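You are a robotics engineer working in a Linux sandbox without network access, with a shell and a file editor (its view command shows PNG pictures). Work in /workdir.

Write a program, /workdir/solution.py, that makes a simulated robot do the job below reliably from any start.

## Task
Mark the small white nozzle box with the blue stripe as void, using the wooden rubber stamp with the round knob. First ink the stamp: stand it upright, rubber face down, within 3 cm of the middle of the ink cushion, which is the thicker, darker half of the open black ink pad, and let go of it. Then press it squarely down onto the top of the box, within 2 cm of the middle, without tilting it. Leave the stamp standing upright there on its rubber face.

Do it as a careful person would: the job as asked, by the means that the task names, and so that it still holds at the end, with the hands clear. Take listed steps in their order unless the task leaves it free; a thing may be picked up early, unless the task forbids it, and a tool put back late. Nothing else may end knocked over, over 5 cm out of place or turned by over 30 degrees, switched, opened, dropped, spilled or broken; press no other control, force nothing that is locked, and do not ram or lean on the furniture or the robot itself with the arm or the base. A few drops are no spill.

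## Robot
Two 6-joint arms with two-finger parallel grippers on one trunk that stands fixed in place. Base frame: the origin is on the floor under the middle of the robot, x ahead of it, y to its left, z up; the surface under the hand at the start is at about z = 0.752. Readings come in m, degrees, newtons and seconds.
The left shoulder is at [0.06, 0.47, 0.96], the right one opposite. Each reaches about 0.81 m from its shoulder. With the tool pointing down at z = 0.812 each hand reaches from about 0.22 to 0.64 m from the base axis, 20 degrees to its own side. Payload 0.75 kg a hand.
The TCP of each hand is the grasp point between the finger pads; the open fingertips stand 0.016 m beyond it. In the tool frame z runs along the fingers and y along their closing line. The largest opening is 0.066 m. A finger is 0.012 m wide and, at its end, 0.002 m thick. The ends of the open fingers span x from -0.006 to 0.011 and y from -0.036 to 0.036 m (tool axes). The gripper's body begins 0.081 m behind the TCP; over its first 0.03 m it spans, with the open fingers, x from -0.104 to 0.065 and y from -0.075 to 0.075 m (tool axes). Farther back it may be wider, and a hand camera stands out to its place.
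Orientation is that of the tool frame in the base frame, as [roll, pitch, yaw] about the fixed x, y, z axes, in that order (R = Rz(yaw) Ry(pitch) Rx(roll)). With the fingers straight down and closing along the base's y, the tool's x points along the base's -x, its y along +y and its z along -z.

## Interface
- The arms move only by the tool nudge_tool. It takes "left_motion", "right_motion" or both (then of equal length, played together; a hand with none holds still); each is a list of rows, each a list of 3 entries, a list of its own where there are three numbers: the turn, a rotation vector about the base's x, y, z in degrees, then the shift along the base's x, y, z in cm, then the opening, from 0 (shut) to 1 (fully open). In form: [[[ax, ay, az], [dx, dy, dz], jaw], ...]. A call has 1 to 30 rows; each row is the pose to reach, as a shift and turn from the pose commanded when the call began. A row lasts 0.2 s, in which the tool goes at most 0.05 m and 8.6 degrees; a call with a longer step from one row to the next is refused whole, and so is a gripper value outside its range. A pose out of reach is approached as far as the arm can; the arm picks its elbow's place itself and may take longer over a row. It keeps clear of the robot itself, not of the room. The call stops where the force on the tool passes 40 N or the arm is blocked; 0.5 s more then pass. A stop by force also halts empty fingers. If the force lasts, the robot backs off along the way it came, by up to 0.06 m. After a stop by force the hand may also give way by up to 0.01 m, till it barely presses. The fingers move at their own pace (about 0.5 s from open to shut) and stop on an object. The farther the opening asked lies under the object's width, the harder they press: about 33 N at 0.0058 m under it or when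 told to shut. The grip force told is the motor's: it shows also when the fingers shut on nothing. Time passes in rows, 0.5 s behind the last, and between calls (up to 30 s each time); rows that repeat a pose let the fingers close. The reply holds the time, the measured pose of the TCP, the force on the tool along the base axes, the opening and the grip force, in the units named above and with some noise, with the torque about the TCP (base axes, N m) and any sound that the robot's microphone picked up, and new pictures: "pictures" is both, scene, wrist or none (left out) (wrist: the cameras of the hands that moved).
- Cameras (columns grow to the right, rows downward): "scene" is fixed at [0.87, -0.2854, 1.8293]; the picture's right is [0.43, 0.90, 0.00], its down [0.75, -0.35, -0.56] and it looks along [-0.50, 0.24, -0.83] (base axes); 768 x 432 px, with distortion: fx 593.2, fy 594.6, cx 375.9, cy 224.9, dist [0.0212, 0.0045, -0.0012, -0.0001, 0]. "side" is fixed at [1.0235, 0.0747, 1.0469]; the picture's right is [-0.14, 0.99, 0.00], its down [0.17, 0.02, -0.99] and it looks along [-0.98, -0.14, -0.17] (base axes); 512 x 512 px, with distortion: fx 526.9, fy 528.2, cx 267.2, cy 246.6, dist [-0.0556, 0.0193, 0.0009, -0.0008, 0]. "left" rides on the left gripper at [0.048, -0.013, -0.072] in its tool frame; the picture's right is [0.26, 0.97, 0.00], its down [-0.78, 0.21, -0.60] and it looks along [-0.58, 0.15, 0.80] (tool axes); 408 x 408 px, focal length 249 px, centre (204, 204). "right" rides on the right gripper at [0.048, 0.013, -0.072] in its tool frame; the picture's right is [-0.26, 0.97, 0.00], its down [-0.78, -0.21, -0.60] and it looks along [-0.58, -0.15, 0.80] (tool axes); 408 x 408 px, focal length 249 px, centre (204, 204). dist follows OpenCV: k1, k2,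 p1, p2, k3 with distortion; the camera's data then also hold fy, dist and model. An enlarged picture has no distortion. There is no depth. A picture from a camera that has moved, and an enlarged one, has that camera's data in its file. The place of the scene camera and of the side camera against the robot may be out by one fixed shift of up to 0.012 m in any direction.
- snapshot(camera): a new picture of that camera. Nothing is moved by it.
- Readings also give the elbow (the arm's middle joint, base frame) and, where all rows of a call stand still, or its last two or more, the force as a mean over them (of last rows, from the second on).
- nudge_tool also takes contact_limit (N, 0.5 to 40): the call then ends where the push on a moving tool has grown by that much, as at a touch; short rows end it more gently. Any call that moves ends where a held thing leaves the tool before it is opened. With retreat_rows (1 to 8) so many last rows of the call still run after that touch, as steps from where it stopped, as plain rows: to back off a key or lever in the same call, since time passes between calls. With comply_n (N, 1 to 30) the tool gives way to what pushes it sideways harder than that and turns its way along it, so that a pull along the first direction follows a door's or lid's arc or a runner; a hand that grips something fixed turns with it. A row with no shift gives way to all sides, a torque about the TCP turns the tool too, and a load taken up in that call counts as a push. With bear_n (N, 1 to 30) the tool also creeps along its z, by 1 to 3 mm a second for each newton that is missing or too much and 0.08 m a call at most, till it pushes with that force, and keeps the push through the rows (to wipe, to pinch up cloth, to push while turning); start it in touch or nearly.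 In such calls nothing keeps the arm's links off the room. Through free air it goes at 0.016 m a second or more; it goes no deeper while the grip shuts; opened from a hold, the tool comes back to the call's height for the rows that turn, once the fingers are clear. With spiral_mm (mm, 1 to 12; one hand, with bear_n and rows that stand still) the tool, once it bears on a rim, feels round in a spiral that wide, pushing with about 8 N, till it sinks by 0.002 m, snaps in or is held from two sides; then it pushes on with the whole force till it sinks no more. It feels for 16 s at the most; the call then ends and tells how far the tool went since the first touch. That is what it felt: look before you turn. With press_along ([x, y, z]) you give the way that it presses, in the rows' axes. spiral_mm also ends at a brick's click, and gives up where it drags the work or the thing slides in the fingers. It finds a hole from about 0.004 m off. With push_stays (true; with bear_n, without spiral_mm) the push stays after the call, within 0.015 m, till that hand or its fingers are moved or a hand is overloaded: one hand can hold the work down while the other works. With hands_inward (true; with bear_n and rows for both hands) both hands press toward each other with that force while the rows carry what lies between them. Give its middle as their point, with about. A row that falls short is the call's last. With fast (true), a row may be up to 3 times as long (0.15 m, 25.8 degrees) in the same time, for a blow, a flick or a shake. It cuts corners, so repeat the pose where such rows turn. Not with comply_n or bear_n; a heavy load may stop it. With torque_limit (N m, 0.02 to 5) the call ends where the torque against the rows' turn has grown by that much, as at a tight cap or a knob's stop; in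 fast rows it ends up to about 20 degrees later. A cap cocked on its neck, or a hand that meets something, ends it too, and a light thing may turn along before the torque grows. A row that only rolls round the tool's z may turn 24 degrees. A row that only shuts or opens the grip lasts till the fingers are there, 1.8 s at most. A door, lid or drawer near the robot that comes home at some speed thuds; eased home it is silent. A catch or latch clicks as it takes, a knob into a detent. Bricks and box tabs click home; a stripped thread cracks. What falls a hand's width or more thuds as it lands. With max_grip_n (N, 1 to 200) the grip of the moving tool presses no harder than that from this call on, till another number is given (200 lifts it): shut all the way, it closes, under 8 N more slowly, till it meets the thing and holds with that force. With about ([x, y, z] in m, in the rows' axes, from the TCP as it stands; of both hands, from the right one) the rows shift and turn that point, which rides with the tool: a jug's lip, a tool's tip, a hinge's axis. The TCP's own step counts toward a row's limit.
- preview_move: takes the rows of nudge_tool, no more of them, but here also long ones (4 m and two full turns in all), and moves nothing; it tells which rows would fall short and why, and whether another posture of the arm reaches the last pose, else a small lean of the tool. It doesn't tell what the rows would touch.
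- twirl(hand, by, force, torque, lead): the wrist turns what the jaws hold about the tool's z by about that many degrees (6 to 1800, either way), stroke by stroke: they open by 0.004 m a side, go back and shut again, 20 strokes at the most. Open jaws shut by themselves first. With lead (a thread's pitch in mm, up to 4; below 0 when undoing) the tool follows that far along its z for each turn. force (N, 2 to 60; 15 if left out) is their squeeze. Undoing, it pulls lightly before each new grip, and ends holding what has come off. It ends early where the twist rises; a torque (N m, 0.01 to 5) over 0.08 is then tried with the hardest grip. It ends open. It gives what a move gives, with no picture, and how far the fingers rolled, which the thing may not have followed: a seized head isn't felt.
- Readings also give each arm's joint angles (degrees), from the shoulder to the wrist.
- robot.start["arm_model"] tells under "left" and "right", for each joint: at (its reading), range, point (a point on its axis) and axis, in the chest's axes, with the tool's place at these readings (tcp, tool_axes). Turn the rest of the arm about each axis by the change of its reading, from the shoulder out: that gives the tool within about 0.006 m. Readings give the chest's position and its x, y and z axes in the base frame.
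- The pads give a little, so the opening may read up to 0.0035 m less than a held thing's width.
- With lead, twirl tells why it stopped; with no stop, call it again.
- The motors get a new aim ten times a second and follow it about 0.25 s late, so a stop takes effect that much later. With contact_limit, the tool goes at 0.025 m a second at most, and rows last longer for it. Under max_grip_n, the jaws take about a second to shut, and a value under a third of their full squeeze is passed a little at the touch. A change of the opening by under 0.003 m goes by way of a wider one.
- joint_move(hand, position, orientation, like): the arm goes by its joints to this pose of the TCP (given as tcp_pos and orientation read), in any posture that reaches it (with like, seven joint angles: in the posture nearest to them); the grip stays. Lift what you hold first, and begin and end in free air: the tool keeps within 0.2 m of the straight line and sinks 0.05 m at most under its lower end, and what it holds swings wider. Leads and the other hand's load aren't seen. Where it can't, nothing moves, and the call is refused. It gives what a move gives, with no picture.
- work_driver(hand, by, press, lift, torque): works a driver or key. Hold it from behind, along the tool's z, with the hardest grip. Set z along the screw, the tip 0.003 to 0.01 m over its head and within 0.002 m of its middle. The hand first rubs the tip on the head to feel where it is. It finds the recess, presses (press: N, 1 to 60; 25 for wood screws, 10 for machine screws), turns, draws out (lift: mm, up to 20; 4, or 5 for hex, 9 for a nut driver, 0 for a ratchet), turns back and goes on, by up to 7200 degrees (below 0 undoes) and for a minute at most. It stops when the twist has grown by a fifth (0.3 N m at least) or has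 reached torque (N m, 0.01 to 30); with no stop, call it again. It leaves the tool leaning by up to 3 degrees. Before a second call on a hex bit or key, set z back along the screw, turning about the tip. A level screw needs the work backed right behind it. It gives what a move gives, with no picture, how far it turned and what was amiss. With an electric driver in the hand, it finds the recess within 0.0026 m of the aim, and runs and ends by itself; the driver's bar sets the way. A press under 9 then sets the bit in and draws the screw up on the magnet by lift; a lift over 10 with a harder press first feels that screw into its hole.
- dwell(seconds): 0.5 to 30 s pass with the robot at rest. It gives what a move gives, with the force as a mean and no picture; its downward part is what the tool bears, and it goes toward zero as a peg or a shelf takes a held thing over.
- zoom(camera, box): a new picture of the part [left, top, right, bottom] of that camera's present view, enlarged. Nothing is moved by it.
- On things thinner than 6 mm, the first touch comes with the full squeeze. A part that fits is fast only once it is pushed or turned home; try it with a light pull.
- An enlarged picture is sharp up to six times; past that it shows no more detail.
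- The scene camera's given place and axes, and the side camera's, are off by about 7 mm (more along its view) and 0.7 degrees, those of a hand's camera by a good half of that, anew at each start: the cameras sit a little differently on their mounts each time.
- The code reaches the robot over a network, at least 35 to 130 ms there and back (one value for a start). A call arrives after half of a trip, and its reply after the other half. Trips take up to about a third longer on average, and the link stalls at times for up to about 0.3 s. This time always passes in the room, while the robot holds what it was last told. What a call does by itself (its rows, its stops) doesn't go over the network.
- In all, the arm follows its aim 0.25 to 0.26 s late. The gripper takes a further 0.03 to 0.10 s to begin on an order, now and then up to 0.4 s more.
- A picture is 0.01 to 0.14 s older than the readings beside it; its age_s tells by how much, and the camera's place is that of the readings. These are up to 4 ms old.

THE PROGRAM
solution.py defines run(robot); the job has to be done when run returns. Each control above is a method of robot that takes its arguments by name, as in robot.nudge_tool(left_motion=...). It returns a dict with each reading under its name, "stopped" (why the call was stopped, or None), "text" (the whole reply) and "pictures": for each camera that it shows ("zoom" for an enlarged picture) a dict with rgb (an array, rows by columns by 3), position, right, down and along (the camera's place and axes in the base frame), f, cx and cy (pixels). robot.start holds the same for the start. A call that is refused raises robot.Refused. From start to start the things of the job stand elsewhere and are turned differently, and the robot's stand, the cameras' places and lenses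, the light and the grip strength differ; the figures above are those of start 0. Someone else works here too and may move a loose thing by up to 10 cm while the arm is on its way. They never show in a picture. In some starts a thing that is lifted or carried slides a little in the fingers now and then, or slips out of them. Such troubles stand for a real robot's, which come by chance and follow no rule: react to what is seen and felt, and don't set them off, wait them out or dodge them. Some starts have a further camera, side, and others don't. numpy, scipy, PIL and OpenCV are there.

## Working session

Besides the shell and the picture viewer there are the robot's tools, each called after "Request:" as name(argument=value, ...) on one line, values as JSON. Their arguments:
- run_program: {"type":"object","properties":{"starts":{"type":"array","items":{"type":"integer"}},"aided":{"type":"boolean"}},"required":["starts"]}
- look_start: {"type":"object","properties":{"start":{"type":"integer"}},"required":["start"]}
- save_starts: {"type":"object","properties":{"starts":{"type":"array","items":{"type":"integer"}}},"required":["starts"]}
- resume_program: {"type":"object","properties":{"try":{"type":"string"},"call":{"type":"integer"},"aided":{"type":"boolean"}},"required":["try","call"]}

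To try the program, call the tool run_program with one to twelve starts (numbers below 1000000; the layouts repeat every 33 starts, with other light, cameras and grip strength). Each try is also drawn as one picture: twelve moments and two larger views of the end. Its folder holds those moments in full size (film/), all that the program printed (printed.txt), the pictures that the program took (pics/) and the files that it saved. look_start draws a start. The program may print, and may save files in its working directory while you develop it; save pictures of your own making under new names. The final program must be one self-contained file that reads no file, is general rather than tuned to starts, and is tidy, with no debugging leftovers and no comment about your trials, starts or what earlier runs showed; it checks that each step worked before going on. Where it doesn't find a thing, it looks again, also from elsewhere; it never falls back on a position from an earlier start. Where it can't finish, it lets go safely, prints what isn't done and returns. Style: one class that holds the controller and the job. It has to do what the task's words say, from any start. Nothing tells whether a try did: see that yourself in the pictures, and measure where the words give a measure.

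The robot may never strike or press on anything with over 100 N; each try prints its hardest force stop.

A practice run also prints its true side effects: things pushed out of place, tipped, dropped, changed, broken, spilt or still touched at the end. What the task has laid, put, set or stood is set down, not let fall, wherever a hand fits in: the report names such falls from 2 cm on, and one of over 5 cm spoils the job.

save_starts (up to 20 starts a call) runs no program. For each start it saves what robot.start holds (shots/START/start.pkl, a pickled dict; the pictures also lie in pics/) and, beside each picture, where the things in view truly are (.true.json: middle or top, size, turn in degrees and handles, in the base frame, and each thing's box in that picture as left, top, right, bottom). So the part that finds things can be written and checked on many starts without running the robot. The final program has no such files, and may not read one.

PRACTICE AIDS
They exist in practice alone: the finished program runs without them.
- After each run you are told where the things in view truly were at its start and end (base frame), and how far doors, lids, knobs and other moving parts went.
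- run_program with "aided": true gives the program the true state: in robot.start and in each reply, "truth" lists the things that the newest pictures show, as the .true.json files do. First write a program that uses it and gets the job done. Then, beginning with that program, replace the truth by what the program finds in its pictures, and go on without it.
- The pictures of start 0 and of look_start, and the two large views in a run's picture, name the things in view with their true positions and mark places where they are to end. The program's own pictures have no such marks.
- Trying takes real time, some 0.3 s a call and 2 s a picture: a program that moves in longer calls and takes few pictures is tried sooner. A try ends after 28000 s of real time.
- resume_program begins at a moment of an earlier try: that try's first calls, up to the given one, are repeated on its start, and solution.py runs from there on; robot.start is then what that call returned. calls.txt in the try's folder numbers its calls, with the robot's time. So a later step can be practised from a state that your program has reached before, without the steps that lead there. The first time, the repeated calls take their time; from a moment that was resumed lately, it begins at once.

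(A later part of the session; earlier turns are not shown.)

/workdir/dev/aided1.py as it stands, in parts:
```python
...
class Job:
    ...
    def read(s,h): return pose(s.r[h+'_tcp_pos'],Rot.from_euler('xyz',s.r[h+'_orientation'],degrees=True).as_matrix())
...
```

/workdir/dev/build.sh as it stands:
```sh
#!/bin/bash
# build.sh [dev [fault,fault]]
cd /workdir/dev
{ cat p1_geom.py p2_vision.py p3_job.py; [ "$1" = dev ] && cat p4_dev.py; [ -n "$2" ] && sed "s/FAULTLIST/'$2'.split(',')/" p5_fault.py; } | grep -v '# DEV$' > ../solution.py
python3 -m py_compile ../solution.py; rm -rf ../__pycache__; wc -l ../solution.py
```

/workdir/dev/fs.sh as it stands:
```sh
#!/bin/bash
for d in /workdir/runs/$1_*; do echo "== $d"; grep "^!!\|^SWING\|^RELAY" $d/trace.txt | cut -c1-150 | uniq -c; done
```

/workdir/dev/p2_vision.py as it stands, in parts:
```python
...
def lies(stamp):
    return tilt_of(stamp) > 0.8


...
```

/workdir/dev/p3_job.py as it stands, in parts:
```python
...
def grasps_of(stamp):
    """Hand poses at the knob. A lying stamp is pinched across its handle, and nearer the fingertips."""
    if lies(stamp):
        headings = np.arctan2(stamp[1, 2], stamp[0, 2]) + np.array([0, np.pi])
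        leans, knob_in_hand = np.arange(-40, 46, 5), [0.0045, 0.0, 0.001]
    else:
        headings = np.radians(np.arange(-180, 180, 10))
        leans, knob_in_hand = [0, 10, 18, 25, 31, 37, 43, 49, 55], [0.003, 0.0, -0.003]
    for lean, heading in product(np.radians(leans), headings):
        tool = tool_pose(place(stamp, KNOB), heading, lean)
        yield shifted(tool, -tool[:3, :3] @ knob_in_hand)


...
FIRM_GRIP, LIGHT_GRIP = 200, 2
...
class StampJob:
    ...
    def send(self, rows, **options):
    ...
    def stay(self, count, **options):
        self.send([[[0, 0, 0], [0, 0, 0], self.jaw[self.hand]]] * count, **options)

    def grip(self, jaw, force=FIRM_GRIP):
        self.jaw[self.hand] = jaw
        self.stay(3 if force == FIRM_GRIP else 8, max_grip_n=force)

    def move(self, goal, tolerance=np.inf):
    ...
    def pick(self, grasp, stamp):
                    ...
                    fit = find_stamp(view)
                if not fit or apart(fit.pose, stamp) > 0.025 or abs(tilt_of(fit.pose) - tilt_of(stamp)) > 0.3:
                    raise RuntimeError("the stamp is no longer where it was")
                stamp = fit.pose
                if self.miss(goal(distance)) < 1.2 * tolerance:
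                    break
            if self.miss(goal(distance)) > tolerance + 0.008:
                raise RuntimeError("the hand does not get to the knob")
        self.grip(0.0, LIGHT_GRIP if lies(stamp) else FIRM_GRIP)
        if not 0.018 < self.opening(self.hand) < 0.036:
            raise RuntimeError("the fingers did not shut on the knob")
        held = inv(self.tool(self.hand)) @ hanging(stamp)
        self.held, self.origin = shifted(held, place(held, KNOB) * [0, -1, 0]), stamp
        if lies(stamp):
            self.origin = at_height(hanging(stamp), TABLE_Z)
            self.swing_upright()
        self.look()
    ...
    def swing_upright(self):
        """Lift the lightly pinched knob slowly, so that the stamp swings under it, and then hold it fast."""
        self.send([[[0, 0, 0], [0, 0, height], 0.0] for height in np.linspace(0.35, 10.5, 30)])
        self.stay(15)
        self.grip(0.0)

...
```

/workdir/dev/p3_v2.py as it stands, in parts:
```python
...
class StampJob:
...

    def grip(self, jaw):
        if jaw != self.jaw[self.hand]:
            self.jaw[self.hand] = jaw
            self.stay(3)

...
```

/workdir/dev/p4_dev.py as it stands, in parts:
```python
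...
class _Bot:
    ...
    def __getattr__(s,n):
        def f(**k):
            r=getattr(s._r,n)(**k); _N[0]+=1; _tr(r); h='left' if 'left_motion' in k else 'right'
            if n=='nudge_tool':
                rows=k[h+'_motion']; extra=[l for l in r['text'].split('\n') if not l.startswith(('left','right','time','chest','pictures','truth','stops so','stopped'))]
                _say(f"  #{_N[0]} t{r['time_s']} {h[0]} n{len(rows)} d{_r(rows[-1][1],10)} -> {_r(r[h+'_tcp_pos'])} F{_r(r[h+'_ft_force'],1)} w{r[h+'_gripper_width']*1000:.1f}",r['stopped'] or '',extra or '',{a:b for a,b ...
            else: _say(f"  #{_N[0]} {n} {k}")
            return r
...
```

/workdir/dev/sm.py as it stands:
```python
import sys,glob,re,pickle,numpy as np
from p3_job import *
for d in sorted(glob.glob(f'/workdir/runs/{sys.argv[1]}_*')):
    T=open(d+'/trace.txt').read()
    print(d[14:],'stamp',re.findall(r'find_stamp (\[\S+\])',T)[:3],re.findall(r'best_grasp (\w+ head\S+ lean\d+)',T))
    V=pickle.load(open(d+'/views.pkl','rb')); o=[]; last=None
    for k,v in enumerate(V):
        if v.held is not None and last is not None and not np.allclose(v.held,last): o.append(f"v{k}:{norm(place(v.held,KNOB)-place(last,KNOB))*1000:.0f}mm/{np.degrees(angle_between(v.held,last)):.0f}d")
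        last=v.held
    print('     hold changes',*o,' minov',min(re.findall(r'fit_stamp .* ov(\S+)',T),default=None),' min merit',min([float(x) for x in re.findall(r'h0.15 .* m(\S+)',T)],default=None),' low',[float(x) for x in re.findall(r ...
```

Request:
run_program(starts=[132,137,138,140,141,142], aided=true)

```text
start 132: the program ran to its end; ended at 450 s after 119 calls; force stops 0; side effects: stamp tipped; stamp was dropped, not set down; stamp was not pressed home; picture: runs/016_start132/film.png
truly, at the start (base frame, m): rubber stamp middle [0.39, 0.2, 0.791], turned -90.0 degrees; ink pad top [0.377, 0.015, 0.766], turned 117.0 degrees; nozzle box middle [0.391, -0.207, 0.777], turned -44.0 degrees; probe switch middle [0.44, 0.308, 0.789], turned to -0.0 degrees (shut 0.0, open 60.0); laser height probe middle [0.495, 0.308, 0.767], turned 0.0 degrees; ink pad middle [0.345, -0.001, 0.76], turned 117.0 degrees; pendant stop button middle [0.56, 0.371, 0.836], slid to 0.0 (shut 0.0, open 0.006); pendant enabling button middle [0.505, 0.395, 0.796], slid to -0.0 (shut 0.0, open 0.003); RUN key middle [0.488, 0.484, 0.812], slid to -0.0 (shut 0.0, open 0.002); HOLD key middle [0.471, 0.506, 0.812], slid to -0.0 (shut 0.0, open 0.002); SPEED key middle [0.511, 0.502, 0.812], slid to -0.0 (shut 0.0, open 0.002); GAS key middle [0.453, 0.529, 0.812], slid to -0.0 (shut 0.0, open 0.002); REC key middle [0.494, 0.524, 0.812], slid to -0.0 (shut 0.0, open 0.002); teach pendant middle [0.506, 0.539, 0.785], turned -142.0 degrees; CLEAR key middle [0.436, 0.551, 0.812], slid to -0.0 (shut 0.0, open 0.002); pendant mode switch middle [0.651, 0.438, 0.826], turned to 0.0 degrees (shut 0.0, open 60.0)
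truly, at the end (base frame, m): rubber stamp middle [0.206, 0.199, 0.768], turned -136.0 degrees; ink pad top [0.377, 0.015, 0.766], turned 117.0 degrees; nozzle box middle [0.391, -0.207, 0.777], turned -44.0 degrees; GAS key middle [0.453, 0.529, 0.812], slid to -0.0 (shut 0.0, open 0.002); CLEAR key middle [0.436, 0.551, 0.812], slid to -0.0 (shut 0.0, open 0.002); HOLD key middle [0.471, 0.506, 0.812], slid to -0.0 (shut 0.0, open 0.002); RUN key middle [0.488, 0.484, 0.812], slid to -0.0 (shut 0.0, open 0.002); probe switch middle [0.44, 0.308, 0.789], turned to -0.0 degrees (shut 0.0, open 60.0); DEL key middle [0.476, 0.547, 0.812], slid to -0.0 (shut 0.0, open 0.002); HOME key middle [0.459, 0.569, 0.812], slid to -0.0 (shut 0.0, open 0.002); REC key middle [0.494, 0.524, 0.812], slid to -0.0 (shut 0.0, open 0.002); pendant enabling button middle [0.505, 0.395, 0.796], slid to -0.0 (shut 0.0, open 0.003); SPEED key middle [0.511, 0.502, 0.812], slid to -0.0 (shut 0.0, open 0.002); pendant stop button middle [0.56, 0.371, 0.836], slid to 0.0 (shut 0.0, open 0.006); Y plus key middle [0.499, 0.565, 0.812], slid to -0.0 (shut 0.0, open 0.002); Z plus key middle [0.481, 0.587, 0.812], slid to -0.0 (shut 0.0, open 0.002)
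truly, parts that move: probe switch turns from 0 (shut) to 60 (open) degrees: -0 at the start, -0 to -0 on the way, -0 at the end; pendant stop button slides from 0 (shut) to 6 (open) mm: 0 at the start, 0 to 0 on the way, 0 at the end; pendant enabling button slides from 0 (shut) to 3 (open) mm: -0 at the start, -0 to -0 on the way, -0 at the end; RUN key slides from 0 (shut) to 2 (open) mm: -0 at the start, -0 to -0 on the way, -0 at the end; HOLD key slides from 0 (shut) to 2 (open) mm: -0 at the start, -0 to -0 on the way, -0 at the end; SPEED key slides from 0 (shut) to 2 (open) mm: -0 at the start, -0 to -0 on the way, -0 at the end; GAS key slides from 0 (shut) to 2 (open) mm: -0 at the start, -0 to -0 on the way, -0 at the end; REC key slides from 0 (shut) to 2 (open) mm: -0 at the start, -0 to -0 on the way, -0 at the end
FAULT topple 0
Setback: the stamp left the fingers
Setback: the hands cannot bring the stamp to the ink cushion
Setback: the hands cannot bring the stamp to the ink cushion
Setback: the hands cannot bring the stamp to the ink cushion
Setback: the hands cannot bring the stamp to the ink cushion
Setback: the hands cannot bring the stamp to the ink cushion
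Setback: the hands cannot bring the stamp to the ink cushion
Setback: the hands cannot bring the stamp to the ink cushion
Setback: the hands cannot bring the stamp to the ink cushion
Setback: the hands cannot bring the stamp to the ink cushion
Not done: the stamp has not been pressed onto the ink cushion.
Not done: the stamp has not been pressed onto the nozzle box.
calls 119 views 48 cpu 154

start 137: the program ran to its end; ended at 225 s after 93 calls; force stops 0; side effects: none; picture: runs/016_start137/film.png
truly, at the start (base frame, m): rubber stamp middle [0.308, 0.283, 0.791], turned -90.0 degrees; ink pad top [0.284, 0.011, 0.766], turned -115.0 degrees; nozzle box middle [0.372, -0.15, 0.777], turned 18.0 degrees; probe switch middle [0.386, 0.42, 0.789], turned to -0.0 degrees (shut 0.0, open 60.0); laser height probe middle [0.441, 0.42, 0.767], turned 0.0 degrees; ink pad middle [0.317, -0.004, 0.76], turned -115.0 degrees
truly, at the end (base frame, m): rubber stamp middle [0.373, -0.149, 0.841], turned -161.0 degrees; ink pad top [0.283, 0.01, 0.766], turned -115.0 degrees; nozzle box middle [0.372, -0.15, 0.777], turned 18.0 degrees; probe switch middle [0.386, 0.42, 0.789], turned to -0.0 degrees (shut 0.0, open 60.0); laser height probe middle [0.441, 0.42, 0.767], turned 0.0 degrees
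truly, parts that move: probe switch turns from 0 (shut) to 60 (open) degrees: -0 at the start, -0 to -0 on the way, -0 at the end; pendant enabling button slides from 0 (shut) to 3 (open) mm: -0 at the start, -0 to -0 on the way, -0 at the end; pendant stop button slides from 0 (shut) to 6 (open) mm: 0 at the start, 0 to 0 on the way, 0 at the end
FAULT drop 0
Setback: the stamp left the fingers
calls 93 views 33 cpu 61

start 138: the program ran to its end; ended at 220 s after 89 calls; force stops 0; side effects: none; picture: runs/016_start138/film.png
truly, at the start (base frame, m): rubber stamp middle [0.515, -0.063, 0.791], turned -90.0 degrees; ink pad top [0.305, -0.098, 0.766], turned 178.0 degrees; nozzle box middle [0.402, -0.353, 0.777], turned -14.0 degrees; probe switch middle [0.443, 0.17, 0.789], turned to -0.0 degrees (shut 0.0, open 60.0); ink pad middle [0.304, -0.134, 0.76], turned 178.0 degrees; laser height probe middle [0.498, 0.17, 0.767], turned 0.0 degrees; pendant enabling button middle [0.555, 0.345, 0.796], slid to -0.0 (shut 0.0, open 0.003); pendant stop button middle [0.61, 0.321, 0.836], slid to 0.0 (shut 0.0, open 0.006); clear spatter guard middle [0.717, -0.45, 0.787], turned -90.0 degrees
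truly, at the end (base frame, m): rubber stamp middle [0.405, -0.353, 0.841], turned -15.0 degrees; ink pad top [0.305, -0.098, 0.766], turned 178.0 degrees; nozzle box middle [0.402, -0.353, 0.777], turned -14.0 degrees; CLEAR key middle [0.486, 0.501, 0.812], slid to -0.0 (shut 0.0, open 0.002); GAS key middle [0.503, 0.479, 0.812], slid to -0.0 (shut 0.0, open 0.002); HOLD key middle [0.521, 0.456, 0.812], slid to -0.0 (shut 0.0, open 0.002); HOME key middle [0.509, 0.519, 0.812], slid to -0.0 (shut 0.0, open 0.002); DEL key middle [0.526, 0.497, 0.812], slid to -0.0 (shut 0.0, open 0.002); RUN key middle [0.538, 0.434, 0.812], slid to -0.0 (shut 0.0, open 0.002); REC key middle [0.544, 0.474, 0.812], slid to -0.0 (shut 0.0, open 0.002); Z plus key middle [0.531, 0.537, 0.812], slid to -0.0 (shut 0.0, open 0.002); SPEED key middle [0.561, 0.452, 0.812], slid to -0.0 (shut 0.0, open 0.002); Y plus key middle [0.549, 0.515, 0.812], slid to -0.0 (shut 0.0, open 0.002); X plus key middle [0.567, 0.492, 0.812], slid to -0.0 (shut 0.0, open 0.002); pendant enabling button middle [0.555, 0.345, 0.796], slid to -0.0 (shut 0.0, open 0.003); Z minus key middle [0.554, 0.555, 0.812], slid to -0.0 (shut 0.0, open 0.002)
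truly, parts that move: probe switch turns from 0 (shut) to 60 (open) degrees: -0 at the start, -0 to -0 on the way, -0 at the end; pendant enabling button slides from 0 (shut) to 3 (open) mm: -0 at the start, -0 to -0 on the way, -0 at the end; pendant stop button slides from 0 (shut) to 6 (open) mm: 0 at the start, 0 to 0 on the way, 0 at the end; CLEAR key slides from 0 (shut) to 2 (open) mm: -0 at the start, -0 to -0 on the way, -0 at the end; GAS key slides from 0 (shut) to 2 (open) mm: -0 at the start, -0 to -0 on the way, -0 at the end; HOLD key slides from 0 (shut) to 2 (open) mm: -0 at the start, -0 to -0 on the way, -0 at the end; HOME key slides from 0 (shut) to 2 (open) mm: -0 at the start, -0 to -0 on the way, -0 at the end; RUN key slides from 0 (shut) to 2 (open) mm: -0 at the start, -0 to -0 on the way, -0 at the end
FAULT drop 0
Setback: the stamp left the fingers
calls 89 views 33 cpu 65

start 140: the program ran to its end; ended at 231 s after 90 calls; force stops 0; side effects: none; picture: runs/016_start140/film.png
truly, at the start (base frame, m): rubber stamp middle [0.302, 0.257, 0.791], turned -90.0 degrees; ink pad top [0.35, 0.039, 0.766], turned -105.0 degrees; nozzle box middle [0.461, -0.122, 0.777], turned -157.0 degrees; probe switch middle [0.44, 0.331, 0.789], turned to -0.0 degrees (shut 0.0, open 60.0); laser height probe middle [0.495, 0.331, 0.767], turned 0.0 degrees; pendant stop button middle [0.56, 0.421, 0.836], slid to 0.0 (shut 0.0, open 0.006); ink pad middle [0.385, 0.029, 0.76], turned -105.0 degrees; RUN key middle [0.488, 0.534, 0.812], slid to -0.0 (shut 0.0, open 0.002); HOLD key middle [0.471, 0.556, 0.812], slid to -0.0 (shut 0.0, open 0.002); SPEED key middle [0.511, 0.552, 0.812], slid to -0.0 (shut 0.0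, open 0.002); GAS key middle [0.453, 0.579, 0.812], slid to -0.0 (shut 0.0, open 0.002); REC key middle [0.494, 0.574, 0.812], slid to -0.0 (shut 0.0, open 0.002); pendant mode switch middle [0.651, 0.488, 0.826], turned to 0.0 degrees (shut 0.0, open 60.0); teach pendant middle [0.506, 0.589, 0.785], turned -142.0 degrees; CLEAR key middle [0.436, 0.601, 0.812], slid to -0.0 (shut 0.0, open 0.002); DEL key middle [0.476, 0.597, 0.812], slid to -0.0 (shut 0.0, open 0.002)
truly, at the end (base frame, m): rubber stamp middle [0.461, -0.121, 0.841], turned -154.0 degrees; ink pad top [0.35, 0.039, 0.766], turned -105.0 degrees; nozzle box middle [0.461, -0.122, 0.777], turned -157.0 degrees; probe switch middle [0.44, 0.331, 0.789], turned to -0.0 degrees (shut 0.0, open 60.0); pendant enabling button middle [0.505, 0.445, 0.796], slid to -0.0 (shut 0.0, open 0.003); pendant stop button middle [0.56, 0.421, 0.836], slid to 0.0 (shut 0.0, open 0.006); laser height probe middle [0.495, 0.331, 0.767], turned 0.0 degrees; teach pendant middle [0.506, 0.589, 0.785], turned -142.0 degrees
truly, parts that move: probe switch turns from 0 (shut) to 60 (open) degrees: -0 at the start, -0 to -0 on the way, -0 at the end; pendant stop button slides from 0 (shut) to 6 (open) mm: 0 at the start, 0 to 0 on the way, 0 at the end; RUN key slides from 0 (shut) to 2 (open) mm: -0 at the start, -0 to -0 on the way, -0 at the end; HOLD key slides from 0 (shut) to 2 (open) mm: -0 at the start, -0 to -0 on the way, -0 at the end; SPEED key slides from 0 (shut) to 2 (open) mm: -0 at the start, -0 to -0 on the way, -0 at the end; GAS key slides from 0 (shut) to 2 (open) mm: -0 at the start, -0 to -0 on the way, -0 at the end; REC key slides from 0 (shut) to 2 (open) mm: -0 at the start, -0 to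 -0 on the way, -0 at the end; pendant mode switch turns from 0 (shut) to 60 (open) degrees: 0 at the start, 0 to 0 on the way, 0 at the end
FAULT drop 0
Setback: the stamp left the fingers
calls 90 views 34 cpu 64

start 141: the program ran to its end; ended at 417 s after 173 calls; force stops 0; side effects: none; picture: runs/016_start141/film.png
truly, at the start (base frame, m): rubber stamp middle [0.351, 0.085, 0.791], turned -90.0 degrees; ink pad top [0.447, -0.23, 0.766], turned -36.0 degrees; nozzle box middle [0.443, -0.408, 0.777], turned 155.0 degrees; probe switch middle [0.44, 0.148, 0.789], turned to -0.0 degrees (shut 0.0, open 60.0); laser height probe middle [0.495, 0.148, 0.767], turned 0.0 degrees; ink pad middle [0.468, -0.2, 0.76], turned -36.0 degrees
truly, at the end (base frame, m): rubber stamp middle [0.445, -0.408, 0.841], turned 155.0 degrees; ink pad top [0.447, -0.23, 0.766], turned -36.0 degrees; nozzle box middle [0.443, -0.408, 0.777], turned 155.0 degrees; HOLD key middle [0.471, 0.556, 0.812], slid to -0.0 (shut 0.0, open 0.002); RUN key middle [0.488, 0.534, 0.812], slid to -0.0 (shut 0.0, open 0.002); GAS key middle [0.453, 0.579, 0.812], slid to -0.0 (shut 0.0, open 0.002); pendant enabling button middle [0.505, 0.445, 0.796], slid to -0.0 (shut 0.0, open 0.003); CLEAR key middle [0.436, 0.601, 0.812], slid to -0.0 (shut 0.0, open 0.002); pendant stop button middle [0.56, 0.421, 0.836], slid to 0.0 (shut 0.0, open 0.006); REC key middle [0.494, 0.574, 0.812], slid to -0.0 (shut 0.0, open 0.002); SPEED key middle [0.511, 0.552, 0.812], slid to -0.0 (shut 0.0, open 0.002); DEL key middle [0.476, 0.597, 0.812], slid to -0.0 (shut 0.0, open 0.002); HOME key middle [0.459, 0.619, 0.812], slid to -0.0 (shut 0.0, open 0.002); X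 plus key middle [0.517, 0.592, 0.812], slid to -0.0 (shut 0.0, open 0.002); RESET key middle [0.534, 0.57, 0.812], slid to -0.0 (shut 0.0, open 0.002); Y plus key middle [0.499, 0.615, 0.812], slid to -0.0 (shut 0.0, open 0.002)
truly, parts that move: probe switch turns from 0 (shut) to 60 (open) degrees: -0 at the start, -0 to -0 on the way, -0 at the end; HOLD key slides from 0 (shut) to 2 (open) mm: -0 at the start, -0 to -0 on the way, -0 at the end; RUN key slides from 0 (shut) to 2 (open) mm: -0 at the start, -0 to -0 on the way, -0 at the end; GAS key slides from 0 (shut) to 2 (open) mm: -0 at the start, -0 to -0 on the way, -0 at the end; pendant enabling button slides from 0 (shut) to 3 (open) mm: -0 at the start, -0 to -0 on the way, -0 at the end; CLEAR key slides from 0 (shut) to 2 (open) mm: -0 at the start, -0 to -0 on the way, -0 at the end; pendant stop button slides from 0 (shut) to 6 (open) mm: 0 at the start, 0 to 0 on the way, 0 at the end; REC key slides from 0 (shut) to 2 (open) mm: -0 at the start, -0 to -0 on the way, -0 at the end
FAULT topple 0
Setback: the stamp left the fingers
Setback: the fingers did not shut on the knob
Setback: the fingers did not shut on the knob
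Setback: the fingers did not shut on the knob
Setback: the fingers did not shut on the knob
Setback: the fingers did not shut on the knob
calls 173 views 60 cpu 101

start 142: the program ran to its end; ended at 355 s after 142 calls; force stops 0; side effects: none; picture: runs/016_start142/film.png
truly, at the start (base frame, m): rubber stamp middle [0.536, -0.032, 0.791], turned -90.0 degrees; ink pad top [0.346, -0.24, 0.766], turned -76.0 degrees; nozzle box middle [0.269, -0.356, 0.777], turned 162.0 degrees; GAS key middle [0.453, 0.579, 0.812], slid to -0.0 (shut 0.0, open 0.002); CLEAR key middle [0.436, 0.601, 0.812], slid to -0.0 (shut 0.0, open 0.002); HOLD key middle [0.471, 0.556, 0.812], slid to -0.0 (shut 0.0, open 0.002); DEL key middle [0.476, 0.597, 0.812], slid to -0.0 (shut 0.0, open 0.002); HOME key middle [0.459, 0.619, 0.812], slid to -0.0 (shut 0.0, open 0.002); RUN key middle [0.489, 0.534, 0.812], slid to -0.0 (shut 0.0, open 0.002); REC key middle [0.494, 0.574, 0.812], slid to -0.0 (shut 0.0, open 0.002); SPEED key middle [0.511, 0.552, 0.812], slid to -0.0 (shut 0.0, open 0.002); Y plus key middle [0.499, 0.614, 0.812], slid to -0.0 (shut 0.0, open 0.002); Z plus key middle [0.482, 0.637, 0.812], slid to -0.0 (shut 0.0, open 0.002); X plus key middle [0.517, 0.592, 0.812], slid to -0.0 (shut 0.0, open 0.002); RESET key middle [0.534, 0.57, 0.812], slid to -0.0 (shut 0.0, open 0.002); Y minus key middle [0.522, 0.632, 0.812], slid to -0.0 (shut 0.0, open 0.002)
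truly, at the end (base frame, m): rubber stamp middle [0.271, -0.353, 0.841], turned 160.0 degrees; ink pad top [0.346, -0.24, 0.766], turned -76.0 degrees; nozzle box middle [0.269, -0.356, 0.777], turned 162.0 degrees; HOLD key middle [0.471, 0.556, 0.812], slid to -0.0 (shut 0.0, open 0.002); RUN key middle [0.489, 0.534, 0.812], slid to -0.0 (shut 0.0, open 0.002); GAS key middle [0.453, 0.579, 0.812], slid to -0.0 (shut 0.0, open 0.002); pendant enabling button middle [0.505, 0.445, 0.796], slid to -0.0 (shut 0.0, open 0.003); CLEAR key middle [0.436, 0.601, 0.812], slid to -0.0 (shut 0.0, open 0.002); pendant stop button middle [0.561, 0.421, 0.836], slid to 0.0 (shut 0.0, open 0.006); ink pad middle [0.381, -0.231, 0.76], turned -76.0 degrees; REC key middle [0.494, 0.574, 0.812], slid to -0.0 (shut 0.0, open 0.002); SPEED key middle [0.511, 0.552, 0.812], slid to -0.0 (shut 0.0, open 0.002); DEL key middle [0.476, 0.597, 0.812], slid to -0.0 (shut 0.0, open 0.002); HOME key middle [0.459, 0.619, 0.812], slid to -0.0 (shut 0.0, open 0.002); X plus key middle [0.517, 0.592, 0.812], slid to -0.0 (shut 0.0, open 0.002); RESET key middle [0.534, 0.57, 0.812], slid to -0.0 (shut 0.0, open 0.002)
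truly, parts that move: GAS key slides from 0 (shut) to 2 (open) mm: -0 at the start, -0 to -0 on the way, -0 at the end; CLEAR key slides from 0 (shut) to 2 (open) mm: -0 at the start, -0 to -0 on the way, -0 at the end; HOLD key slides from 0 (shut) to 2 (open) mm: -0 at the start, -0 to -0 on the way, -0 at the end; DEL key slides from 0 (shut) to 2 (open) mm: -0 at the start, -0 to -0 on the way, -0 at the end; HOME key slides from 0 (shut) to 2 (open) mm: -0 at the start, -0 to -0 on the way, -0 at the end; RUN key slides from 0 (shut) to 2 (open) mm: -0 at the start, -0 to -0 on the way, -0 at the end; REC key slides from 0 (shut) to 2 (open) mm: -0 at the start, -0 to -0 on the way, -0 at the end; SPEED key slides from 0 (shut) to 2 (open) mm: -0 at the start, -0 to -0 on the way, -0 at the end
FAULT topple 1
Setback: the stamp left the fingers
Setback: the fingers did not shut on the knob
calls 142 views 50 cpu 100
```

```bash
cd /workdir && dev/fs.sh 016; grep -B4 -A3 "max_grip_n': 2}" runs/016_start141/trace.txt runs/016_start142/trace.txt -h | grep -v view| cut -c1-150 | head -70; grep "find_stamp" runs/016_start132/trace.txt | tail -2
```

```text
== /workdir/runs/016_start132
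      1 !! Setback: the stamp left the fingers
      1 RELAY
      1 !! Setback: the hands cannot bring the stamp to the ink cushion
      1 RELAY
      1 !! Setback: the hands cannot bring the stamp to the ink cushion
      1 RELAY
      1 !! Setback: the hands cannot bring the stamp to the ink cushion
      1 RELAY
      1 !! Setback: the hands cannot bring the stamp to the ink cushion
      1 RELAY
      1 !! Setback: the hands cannot bring the stamp to the ink cushion
      1 RELAY
      1 !! Setback: the hands cannot bring the stamp to the ink cushion
      1 RELAY
      1 !! Setback: the hands cannot bring the stamp to the ink cushion
      1 RELAY
      1 !! Setback: the hands cannot bring the stamp to the ink cushion
      1 RELAY
      1 !! Setback: the hands cannot bring the stamp to the ink cushion
      1 !! Not done: the stamp has not been pressed onto the ink cushion.
      1 !! Not done: the stamp has not been pressed onto the nozzle box.
      1 !! calls 119 views 48 cpu 154
== /workdir/runs/016_start137
      1 !! Setback: the stamp left the fingers
      1 !! calls 93 views 33 cpu 61
== /workdir/runs/016_start138
      1 !! Setback: the stamp left the fingers
      1 !! calls 89 views 33 cpu 65
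== /workdir/runs/016_start140
      1 !! Setback: the stamp left the fingers
      1 !! calls 90 views 34 cpu 64
== /workdir/runs/016_start141
      1 !! Setback: the stamp left the fingers
      5 !! Setback: the fingers did not shut on the knob
      1 SWING_UPRIGHT
      1 !! calls 173 views 60 cpu 101
== /workdir/runs/016_start142
      1 !! Setback: the stamp left the fingers
      1 !! Setback: the fingers did not shut on the knob
      1 SWING_UPRIGHT
      1 !! calls 142 views 50 cpu 100
  #42 t108.1 r n4 d[2,0,-40] -> [281,-200,768] F[-3,-2,9] w65.7   
  #43 t108.9 r n1 d[0,0,0] -> [281,-200,768] F[-2,-2,10] w65.9   
    fit_stamp [333,-188,767] y-137 t89.8 ov0.88 sh1.00 TRUE [301,-196,768] y105.0 t89 (0.4s)
  #44 t116.5 r n8 d[0,0,0] -> [282,-202,767] F[-3,-5,12] w60.2   {'max_grip_n': 2}
!! Setback: the fingers did not shut on the knob
ADVANCE
LET_GO
--
  #57 t143.4 r n4 d[0,-1,-38] -> [282,-201,768] F[-2,-1,7] w66.1   
  #58 t144.2 r n1 d[0,0,0] -> [282,-201,768] F[-2,-1,9] w66.1   
    fit_stamp [333,-188,767] y-93 t89.4 ov0.89 sh1.00 TRUE [301,-196,768] y105.0 t89 (0.5s)
  #59 t152.0 r n8 d[0,0,0] -> [284,-203,768] F[-1,-2,9] w57.7   {'max_grip_n': 2}
!! Setback: the fingers did not shut on the knob
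ADVANCE
LET_GO
--
  #72 t178.7 r n4 d[1,0,-40] -> [283,-199,768] F[2,3,9] w65.9   
  #73 t179.5 r n1 d[0,0,0] -> [283,-199,768] F[2,3,9] w65.9   
    fit_stamp [333,-188,767] y171 t90.1 ov0.89 sh1.00 TRUE [301,-196,768] y105.0 t89 (0.5s)
  #74 t187.2 r n8 d[0,0,0] -> [284,-203,768] F[-1,-6,12] w57.0   {'max_grip_n': 2}
!! Setback: the fingers did not shut on the knob
ADVANCE
LET_GO
--
  #87 t214.6 r n4 d[1,-1,-38] -> [284,-199,768] F[2,2,6] w65.9   
  #88 t215.4 r n1 d[0,0,0] -> [284,-199,768] F[2,1,6] w65.9   
    fit_stamp [333,-188,767] y-91 t89.6 ov0.89 sh1.00 TRUE [301,-196,768] y105.0 t89 (0.5s)
  #89 t223.1 r n8 d[0,0,0] -> [284,-201,768] F[3,0,10] w46.7   {'max_grip_n': 2}
!! Setback: the fingers did not shut on the knob
ADVANCE
LET_GO
--
  #102 t250.6 r n4 d[1,-1,-39] -> [284,-199,768] F[2,3,6] w65.6   
  #103 t251.3 r n1 d[0,0,0] -> [284,-199,768] F[1,2,5] w65.6   
    fit_stamp [333,-188,767] y-141 t89.7 ov0.89 sh1.00 TRUE [301,-196,768] y105.0 t89 (0.4s)
  #104 t258.9 r n8 d[0,0,0] -> [284,-202,768] F[2,0,12] w59.6   {'max_grip_n': 2}
!! Setback: the fingers did not shut on the knob
ADVANCE
LET_GO
--
  #117 t286.2 r n4 d[0,1,-40] -> [283,-200,768] F[0,0,6] w65.8   
  #118 t287.0 r n1 d[0,0,0] -> [283,-201,768] F[1,0,6] w65.8   
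    fit_stamp [333,-188,767] y-147 t89.8 ov0.88 sh1.00 TRUE [301,-196,768] y105.0 t89 (0.4s)
  #119 t292.4 r n8 d[0,0,0] -> [282,-201,767] F[-4,-4,6] w28.7   {'max_grip_n': 2}
SWING_UPRIGHT
  #120 t299.0 r n30 d[0,0,105] -> [278,-204,858] F[-1,-2,-10] w28.0   
  #121 t302.5 r n15 d[0,0,0] -> [279,-203,860] F[0,0,-9] w28.0   
--
  #71 t176.1 r n4 d[1,1,-38] -> [430,-102,772] F[4,5,5] w65.9   
  #72 t176.9 r n1 d[0,0,0] -> [429,-102,771] F[4,2,5] w65.9   
    fit_stamp [472,-139,767] y-76 t89.8 ov0.90 sh1.00 TRUE [443,-107,768] y50.0 t89 (0.4s)
  #73 t184.6 r n8 d[0,0,0] -> [429,-102,771] F[5,4,7] w50.6   {'max_grip_n': 2}
!! Setback: the fingers did not shut on the knob
ADVANCE
LET_GO
--
  #87 t223.9 r n4 d[1,0,-39] -> [429,-102,771] F[5,4,8] w66.2   
  #88 t224.7 r n1 d[0,0,0] -> [429,-102,771] F[5,4,8] w66.1   
    fit_stamp [473,-139,767] y-152 t89.8 ov0.90 sh1.00 TRUE [443,-107,768] y50.0 t89 (0.5s)
  #89 t232.4 r n8 d[0,0,0] -> [430,-101,771] F[-9,-6,6] w28.5   {'max_grip_n': 2}
SWING_UPRIGHT
  #90 t239.1 r n30 d[0,0,105] -> [424,-107,849] F[-3,-3,-11] w28.1   
  #91 t242.6 r n15 d[0,0,0] -> [425,-106,851] F[1,2,-9] w28.1   
    find_stamp None (0.0s)
    find_stamp [240,172,766] y-145 t88.9 ov0.83 sh1.00 TRUE [206,199,768] y-136.0 t89 (4.7s)
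```

```bash
cd /workdir/dev && python3 - <<'E'
s=open('p3_job.py').read()
def rep(a,b):
    global s
    assert s.count(a)==1,(s.count(a),a)
    s=s.replace(a,b)
rep("self.grip(0.0, LIGHT_GRIP if lies(stamp) else FIRM_GRIP)","self.grip(0.0)")
rep('''    def grip(self, jaw, force=FIRM_GRIP):
        self.jaw[self.hand] = jaw
        self.stay(3 if force == FIRM_GRIP else 8, max_grip_n=force)
''','''    def grip(self, jaw):
        self.jaw[self.hand] = jaw
        self.stay(3, max_grip_n=FIRM_GRIP)
''')
rep('''        self.send([[[0, 0, 0], [0, 0, height], 0.0] for height in np.linspace(0.35, 10.5, 30)])
''','''        self.send([[[0, 0, 0], [0, 0, height], 0.0] for height in np.linspace(0.35, 10.5, 30)], max_grip_n=LIGHT_GRIP)
''')
rep("[0.0045, 0.0, 0.001]","[0.0045, 0.0, 0.003]")
open('p3_job.py','w').write(s)
s=open('p4_dev.py').read()
rep('''w{r[h+'_gripper_width']*1000:.1f}"''','''w{r[h+'_gripper_width']*1000:.1f} g{r[h+'_finger_force']:.0f}"''')
open('p4_dev.py','w').write(s)
E
./build.sh dev topple; python3 sm.py 016 | grep hold | cut -c1-200
```

```text
1195 ../solution.py
     hold changes  minov 0.91  min merit 21.7  low []
     hold changes  minov 0.89  min merit 13.0  low [10.4, 14.7, 13.6, 15.5, 4.9, 6.3]
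     hold changes  minov 0.89  min merit 16.7  low [15.6, 10.1, 13.6, 17.3, 8.6, 7.6]
     hold changes v30:2mm/5d  minov 0.89  min merit 12.7  low [18.5, 17.6, 16.1, 14.0, 7.1, 7.3]
     hold changes v43:7mm/13d v44:0mm/4d  minov 0.83  min merit 15.8  low [22.6, 15.4, 17.4, 15.0, 5.9, 3.8]
     hold changes v34:6mm/13d  minov 0.83  min merit 12.8  low [24.0, 8.9, 9.6, 8.2, 24.1, 15.7, 17.7, 14.0, 8.2, 7.3]
```

Request:
run_program(starts=[141,142,143,145], aided=true)

```text
start 141: the program ran to its end; ended at 352 s after 156 calls; force stops 1, the hardest at 40 N; side effects: none; picture: runs/017_start141/film.png
truly, at the start (base frame, m): rubber stamp middle [0.351, 0.085, 0.791], turned -90.0 degrees; ink pad top [0.447, -0.23, 0.766], turned -36.0 degrees; nozzle box middle [0.443, -0.408, 0.777], turned 155.0 degrees; probe switch middle [0.44, 0.148, 0.789], turned to -0.0 degrees (shut 0.0, open 60.0); laser height probe middle [0.495, 0.148, 0.767], turned 0.0 degrees; ink pad middle [0.468, -0.2, 0.76], turned -36.0 degrees
truly, at the end (base frame, m): rubber stamp middle [0.451, -0.408, 0.841], turned -26.0 degrees; ink pad top [0.447, -0.229, 0.766], turned -36.0 degrees; nozzle box middle [0.443, -0.408, 0.777], turned 155.0 degrees; HOLD key middle [0.471, 0.556, 0.812], slid to -0.0 (shut 0.0, open 0.002); RUN key middle [0.488, 0.534, 0.812], slid to -0.0 (shut 0.0, open 0.002); GAS key middle [0.453, 0.579, 0.812], slid to -0.0 (shut 0.0, open 0.002); pendant enabling button middle [0.505, 0.445, 0.796], slid to -0.0 (shut 0.0, open 0.003); CLEAR key middle [0.436, 0.601, 0.812], slid to -0.0 (shut 0.0, open 0.002); pendant stop button middle [0.56, 0.421, 0.836], slid to 0.0 (shut 0.0, open 0.006); REC key middle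 [0.494, 0.574, 0.812], slid to -0.0 (shut 0.0, open 0.002); SPEED key middle [0.511, 0.552, 0.812], slid to -0.0 (shut 0.0, open 0.002); DEL key middle [0.476, 0.597, 0.812], slid to -0.0 (shut 0.0, open 0.002); HOME key middle [0.459, 0.619, 0.812], slid to -0.0 (shut 0.0, open 0.002); X plus key middle [0.517, 0.592, 0.812], slid to -0.0 (shut 0.0, open 0.002); RESET key middle [0.534, 0.57, 0.812], slid to -0.0 (shut 0.0, open 0.002); Y plus key middle [0.499, 0.615, 0.812], slid to -0.0 (shut 0.0, open 0.002)
truly, parts that move: probe switch turns from 0 (shut) to 60 (open) degrees: -0 at the start, -0 to -0 on the way, -0 at the end; HOLD key slides from 0 (shut) to 2 (open) mm: -0 at the start, -0 to -0 on the way, -0 at the end; RUN key slides from 0 (shut) to 2 (open) mm: -0 at the start, -0 to -0 on the way, -0 at the end; GAS key slides from 0 (shut) to 2 (open) mm: -0 at the start, -0 to -0 on the way, -0 at the end; pendant enabling button slides from 0 (shut) to 3 (open) mm: -0 at the start, -0 to -0 on the way, -0 at the end; CLEAR key slides from 0 (shut) to 2 (open) mm: -0 at the start, -0 to -0 on the way, -0 at the end; pendant stop button slides from 0 (shut) to 6 (open) mm: 0 at the start, 0 to 0 on the way, 0 at the end; REC key slides from 0 (shut) to 2 (open) mm: -0 at the start, -0 to -0 on the way, -0 at the end
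FAULT topple 1
Setback: the stamp left the fingers
Setback: the right hand was stopped in row 1 (right hand): the force on the tool passed its limit at 40 N (the readings are from after the stop); the commanded pose is now the measured one
calls 156 views 53 cpu 97

start 142: the program ran to its end; ended at 293 s after 127 calls; force stops 0; side effects: none; picture: runs/017_start142/film.png
truly, at the start (base frame, m): rubber stamp middle [0.536, -0.032, 0.791], turned -90.0 degrees; ink pad top [0.346, -0.24, 0.766], turned -76.0 degrees; nozzle box middle [0.269, -0.356, 0.777], turned 162.0 degrees; GAS key middle [0.453, 0.579, 0.812], slid to -0.0 (shut 0.0, open 0.002); CLEAR key middle [0.436, 0.601, 0.812], slid to -0.0 (shut 0.0, open 0.002); HOLD key middle [0.471, 0.556, 0.812], slid to -0.0 (shut 0.0, open 0.002); DEL key middle [0.476, 0.597, 0.812], slid to -0.0 (shut 0.0, open 0.002); HOME key middle [0.459, 0.619, 0.812], slid to -0.0 (shut 0.0, open 0.002); RUN key middle [0.489, 0.534, 0.812], slid to -0.0 (shut 0.0, open 0.002); REC key middle [0.494, 0.574, 0.812], slid to -0.0 (shut 0.0, open 0.002); SPEED key middle [0.511, 0.552, 0.812], slid to -0.0 (shut 0.0, open 0.002); Y plus key middle [0.499, 0.614, 0.812], slid to -0.0 (shut 0.0, open 0.002); Z plus key middle [0.482, 0.637, 0.812], slid to -0.0 (shut 0.0, open 0.002); X plus key middle [0.517, 0.592, 0.812], slid to -0.0 (shut 0.0, open 0.002); RESET key middle [0.534, 0.57, 0.812], slid to -0.0 (shut 0.0, open 0.002); Y minus key middle [0.522, 0.632, 0.812], slid to -0.0 (shut 0.0, open 0.002)
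truly, at the end (base frame, m): rubber stamp middle [0.27, -0.354, 0.841], turned -15.0 degrees; ink pad top [0.347, -0.239, 0.766], turned -76.0 degrees; nozzle box middle [0.269, -0.356, 0.777], turned 163.0 degrees; HOLD key middle [0.471, 0.556, 0.812], slid to -0.0 (shut 0.0, open 0.002); RUN key middle [0.489, 0.534, 0.812], slid to -0.0 (shut 0.0, open 0.002); GAS key middle [0.453, 0.579, 0.812], slid to -0.0 (shut 0.0, open 0.002); pendant enabling button middle [0.505, 0.445, 0.796], slid to -0.0 (shut 0.0, open 0.003); CLEAR key middle [0.436, 0.601, 0.812], slid to -0.0 (shut 0.0, open 0.002); pendant stop button middle [0.561, 0.421, 0.836], slid to 0.0 (shut 0.0, open 0.006); REC key middle [0.494, 0.574, 0.812], slid to -0.0 (shut 0.0, open 0.002); ink pad middle [0.382, -0.23, 0.76], turned -76.0 degrees; SPEED key middle [0.511, 0.552, 0.812], slid to -0.0 (shut 0.0, open 0.002); DEL key middle [0.476, 0.597, 0.812], slid to -0.0 (shut 0.0, open 0.002); HOME key middle [0.459, 0.619, 0.812], slid to -0.0 (shut 0.0, open 0.002); X plus key middle [0.517, 0.592, 0.812], slid to -0.0 (shut 0.0, open 0.002); RESET key middle [0.534, 0.57, 0.812], slid to -0.0 (shut 0.0, open 0.002)
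truly, parts that move: GAS key slides from 0 (shut) to 2 (open) mm: -0 at the start, -0 to -0 on the way, -0 at the end; CLEAR key slides from 0 (shut) to 2 (open) mm: -0 at the start, -0 to -0 on the way, -0 at the end; HOLD key slides from 0 (shut) to 2 (open) mm: -0 at the start, -0 to -0 on the way, -0 at the end; DEL key slides from 0 (shut) to 2 (open) mm: -0 at the start, -0 to -0 on the way, -0 at the end; HOME key slides from 0 (shut) to 2 (open) mm: -0 at the start, -0 to -0 on the way, -0 at the end; RUN key slides from 0 (shut) to 2 (open) mm: -0 at the start, -0 to -0 on the way, -0 at the end; REC key slides from 0 (shut) to 2 (open) mm: -0 at the start, -0 to -0 on the way, -0 at the end; SPEED key slides from 0 (shut) to 2 (open) mm: -0 at the start, -0 to -0 on the way, -0 at the end
FAULT topple 1
Setback: the stamp left the fingers
calls 127 views 47 cpu 86

start 143: the program ran to its end; ended at 330 s after 131 calls; force stops 0; side effects: none; picture: runs/017_start143/film.png
truly, at the start (base frame, m): rubber stamp middle [0.435, 0.083, 0.791], turned -90.0 degrees; ink pad top [0.353, -0.001, 0.766], turned 112.0 degrees; nozzle box middle [0.358, -0.207, 0.777], turned 114.0 degrees; ink pad middle [0.319, -0.014, 0.76], turned 112.0 degrees; probe switch middle [0.443, 0.27, 0.789], turned to -0.0 degrees (shut 0.0, open 60.0); laser height probe middle [0.499, 0.27, 0.767], turned 0.0 degrees; clear spatter guard middle [0.717, -0.35, 0.787], turned -90.0 degrees; pendant stop button middle [0.611, 0.421, 0.836], slid to 0.0 (shut 0.0, open 0.006); pendant enabling button middle [0.555, 0.445, 0.796], slid to -0.0 (shut 0.0, open 0.003)
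truly, at the end (base frame, m): rubber stamp middle [0.359, -0.205, 0.841], turned 116.0 degrees; ink pad top [0.352, 0.001, 0.766], turned 112.0 degrees; nozzle box middle [0.358, -0.207, 0.777], turned 114.0 degrees; probe switch middle [0.443, 0.27, 0.789], turned to -0.0 degrees (shut 0.0, open 60.0); GAS key middle [0.503, 0.579, 0.812], slid to -0.0 (shut 0.0, open 0.002); HOLD key middle [0.521, 0.556, 0.812], slid to -0.0 (shut 0.0, open 0.002); CLEAR key middle [0.486, 0.601, 0.812], slid to -0.0 (shut 0.0, open 0.002); RUN key middle [0.539, 0.534, 0.812], slid to -0.0 (shut 0.0, open 0.002); pendant enabling button middle [0.555, 0.445, 0.796], slid to -0.0 (shut 0.0, open 0.003); pendant stop button middle [0.611, 0.421, 0.836], slid to 0.0 (shut 0.0, open 0.006); DEL key middle [0.526, 0.597, 0.812], slid to -0.0 (shut 0.0, open 0.002); REC key middle [0.544, 0.574, 0.812], slid to -0.0 (shut 0.0, open 0.002); laser height probe middle [0.499, 0.27, 0.767], turned 0.0 degrees; HOME key middle [0.509, 0.619, 0.812], slid to -0.0 (shut 0.0, open 0.002); SPEED key middle [0.561, 0.552, 0.812], slid to -0.0 (shut 0.0, open 0.002); Y plus key middle [0.549, 0.614, 0.812], slid to -0.0 (shut 0.0, open 0.002)
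truly, parts that move: probe switch turns from 0 (shut) to 60 (open) degrees: -0 at the start, -0 to -0 on the way, -0 at the end; pendant stop button slides from 0 (shut) to 6 (open) mm: 0 at the start, 0 to 0 on the way, 0 at the end; pendant enabling button slides from 0 (shut) to 3 (open) mm: -0 at the start, -0 to -0 on the way, -0 at the end; GAS key slides from 0 (shut) to 2 (open) mm: -0 at the start, -0 to -0 on the way, -0 at the end; HOLD key slides from 0 (shut) to 2 (open) mm: -0 at the start, -0 to -0 on the way, -0 at the end; CLEAR key slides from 0 (shut) to 2 (open) mm: -0 at the start, -0 to -0 on the way, -0 at the end; RUN key slides from 0 (shut) to 2 (open) mm: -0 at the start, -0 to -0 on the way, -0 at the end; DEL key slides from 0 (shut) to 2 (open) mm: -0 at the start, -0 to -0 on the way, -0 at the end
FAULT topple 1
Setback: the stamp left the fingers
calls 131 views 45 cpu 89

start 145: the program ran to its end; ended at 480 s after 182 calls; force stops 3, the hardest at 40 N; side effects: stamp tipped; stamp was dropped, not set down; stamp was not pressed home; picture: runs/017_start145/film.png
truly, at the start (base frame, m): rubber stamp middle [0.27, 0.142, 0.791], turned -90.0 degrees; ink pad top [0.378, -0.079, 0.766], turned 110.0 degrees; nozzle box middle [0.21, -0.271, 0.777], turned -88.0 degrees; clear spatter guard middle [0.667, -0.4, 0.787], turned -90.0 degrees; ink pad middle [0.344, -0.091, 0.76], turned 110.0 degrees; probe switch middle [0.244, 0.22, 0.789], turned to -0.0 degrees (shut 0.0, open 60.0); laser height probe middle [0.3, 0.22, 0.767], turned 0.0 degrees; monitor power button middle [0.845, -0.366, 0.81], slid to -0.0 (shut 0.0, open 0.002); pendant stop button middle [0.56, 0.371, 0.836], slid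 to 0.0 (shut 0.0, open 0.006)
truly, at the end (base frame, m): rubber stamp middle [0.215, 0.183, 0.775], turned -16.0 degrees; ink pad top [0.378, -0.079, 0.766], turned 110.0 degrees; nozzle box middle [0.21, -0.271, 0.777], turned -88.0 degrees; probe switch middle [0.248, 0.231, 0.789], turned to 0.0 degrees (shut 0.0, open 60.0); laser height probe middle [0.304, 0.229, 0.767], turned -2.0 degrees; clear spatter guard middle [0.667, -0.4, 0.787], turned -90.0 degrees
truly, parts that move: probe switch turns from 0 (shut) to 60 (open) degrees: -0 at the start, -0 to -0 on the way, 0 at the end; monitor power button slides from 0 (shut) to 2 (open) mm: -0 at the start, -0 to -0 on the way, -0 at the end; pendant stop button slides from 0 (shut) to 6 (open) mm: 0 at the start, 0 to 0 on the way, 0 at the end; pendant enabling button slides from 0 (shut) to 3 (open) mm: -0 at the start, -0 to -0 on the way, -0 at the end; RESET key slides from 0 (shut) to 2 (open) mm: -0 at the start, -0 to -0 on the way, -0 at the end; MOTOR key slides from 0 (shut) to 2 (open) mm: -0 at the start, -0 to -0 on the way, -0 at the end; pendant mode switch turns from 0 (shut) to 60 (open) degrees: 0 at the start, 0 to 0 on the way, 0 at the end; GAS key slides from 0 (shut) to 2 (open) mm: -0 at the start, -0 to -0 on the way, -0 at the end
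FAULT topple 0
Setback: the stamp left the fingers
Setback: the right hand was stopped in row 3 (right hand): the force on the tool passed its limit at 40 N (the readings are from after the stop); the commanded pose is now the measured one
Setback: the right hand was stopped in row 15 (right hand): the force on the tool passed its limit at 40 N (the readings are from after the stop); the commanded pose is now the measured one
Setback: the right hand was stopped in row 8 (right hand): the force on the tool passed its limit at 40 N (the readings are from after the stop); the commanded pose is now the measured one
Setback: the hands cannot bring the stamp to the ink cushion
Setback: the hands cannot bring the stamp to the ink cushion
Setback: the hands cannot bring the stamp to the ink cushion
Setback: the hands cannot bring the stamp to the ink cushion
Setback: the hands cannot bring the stamp to the ink cushion
Setback: the hands cannot bring the stamp to the ink cushion
Not done: the stamp has not been pressed onto the ink cushion.
Not done: the stamp has not been pressed onto the nozzle box.
calls 182 views 54 cpu 140
```

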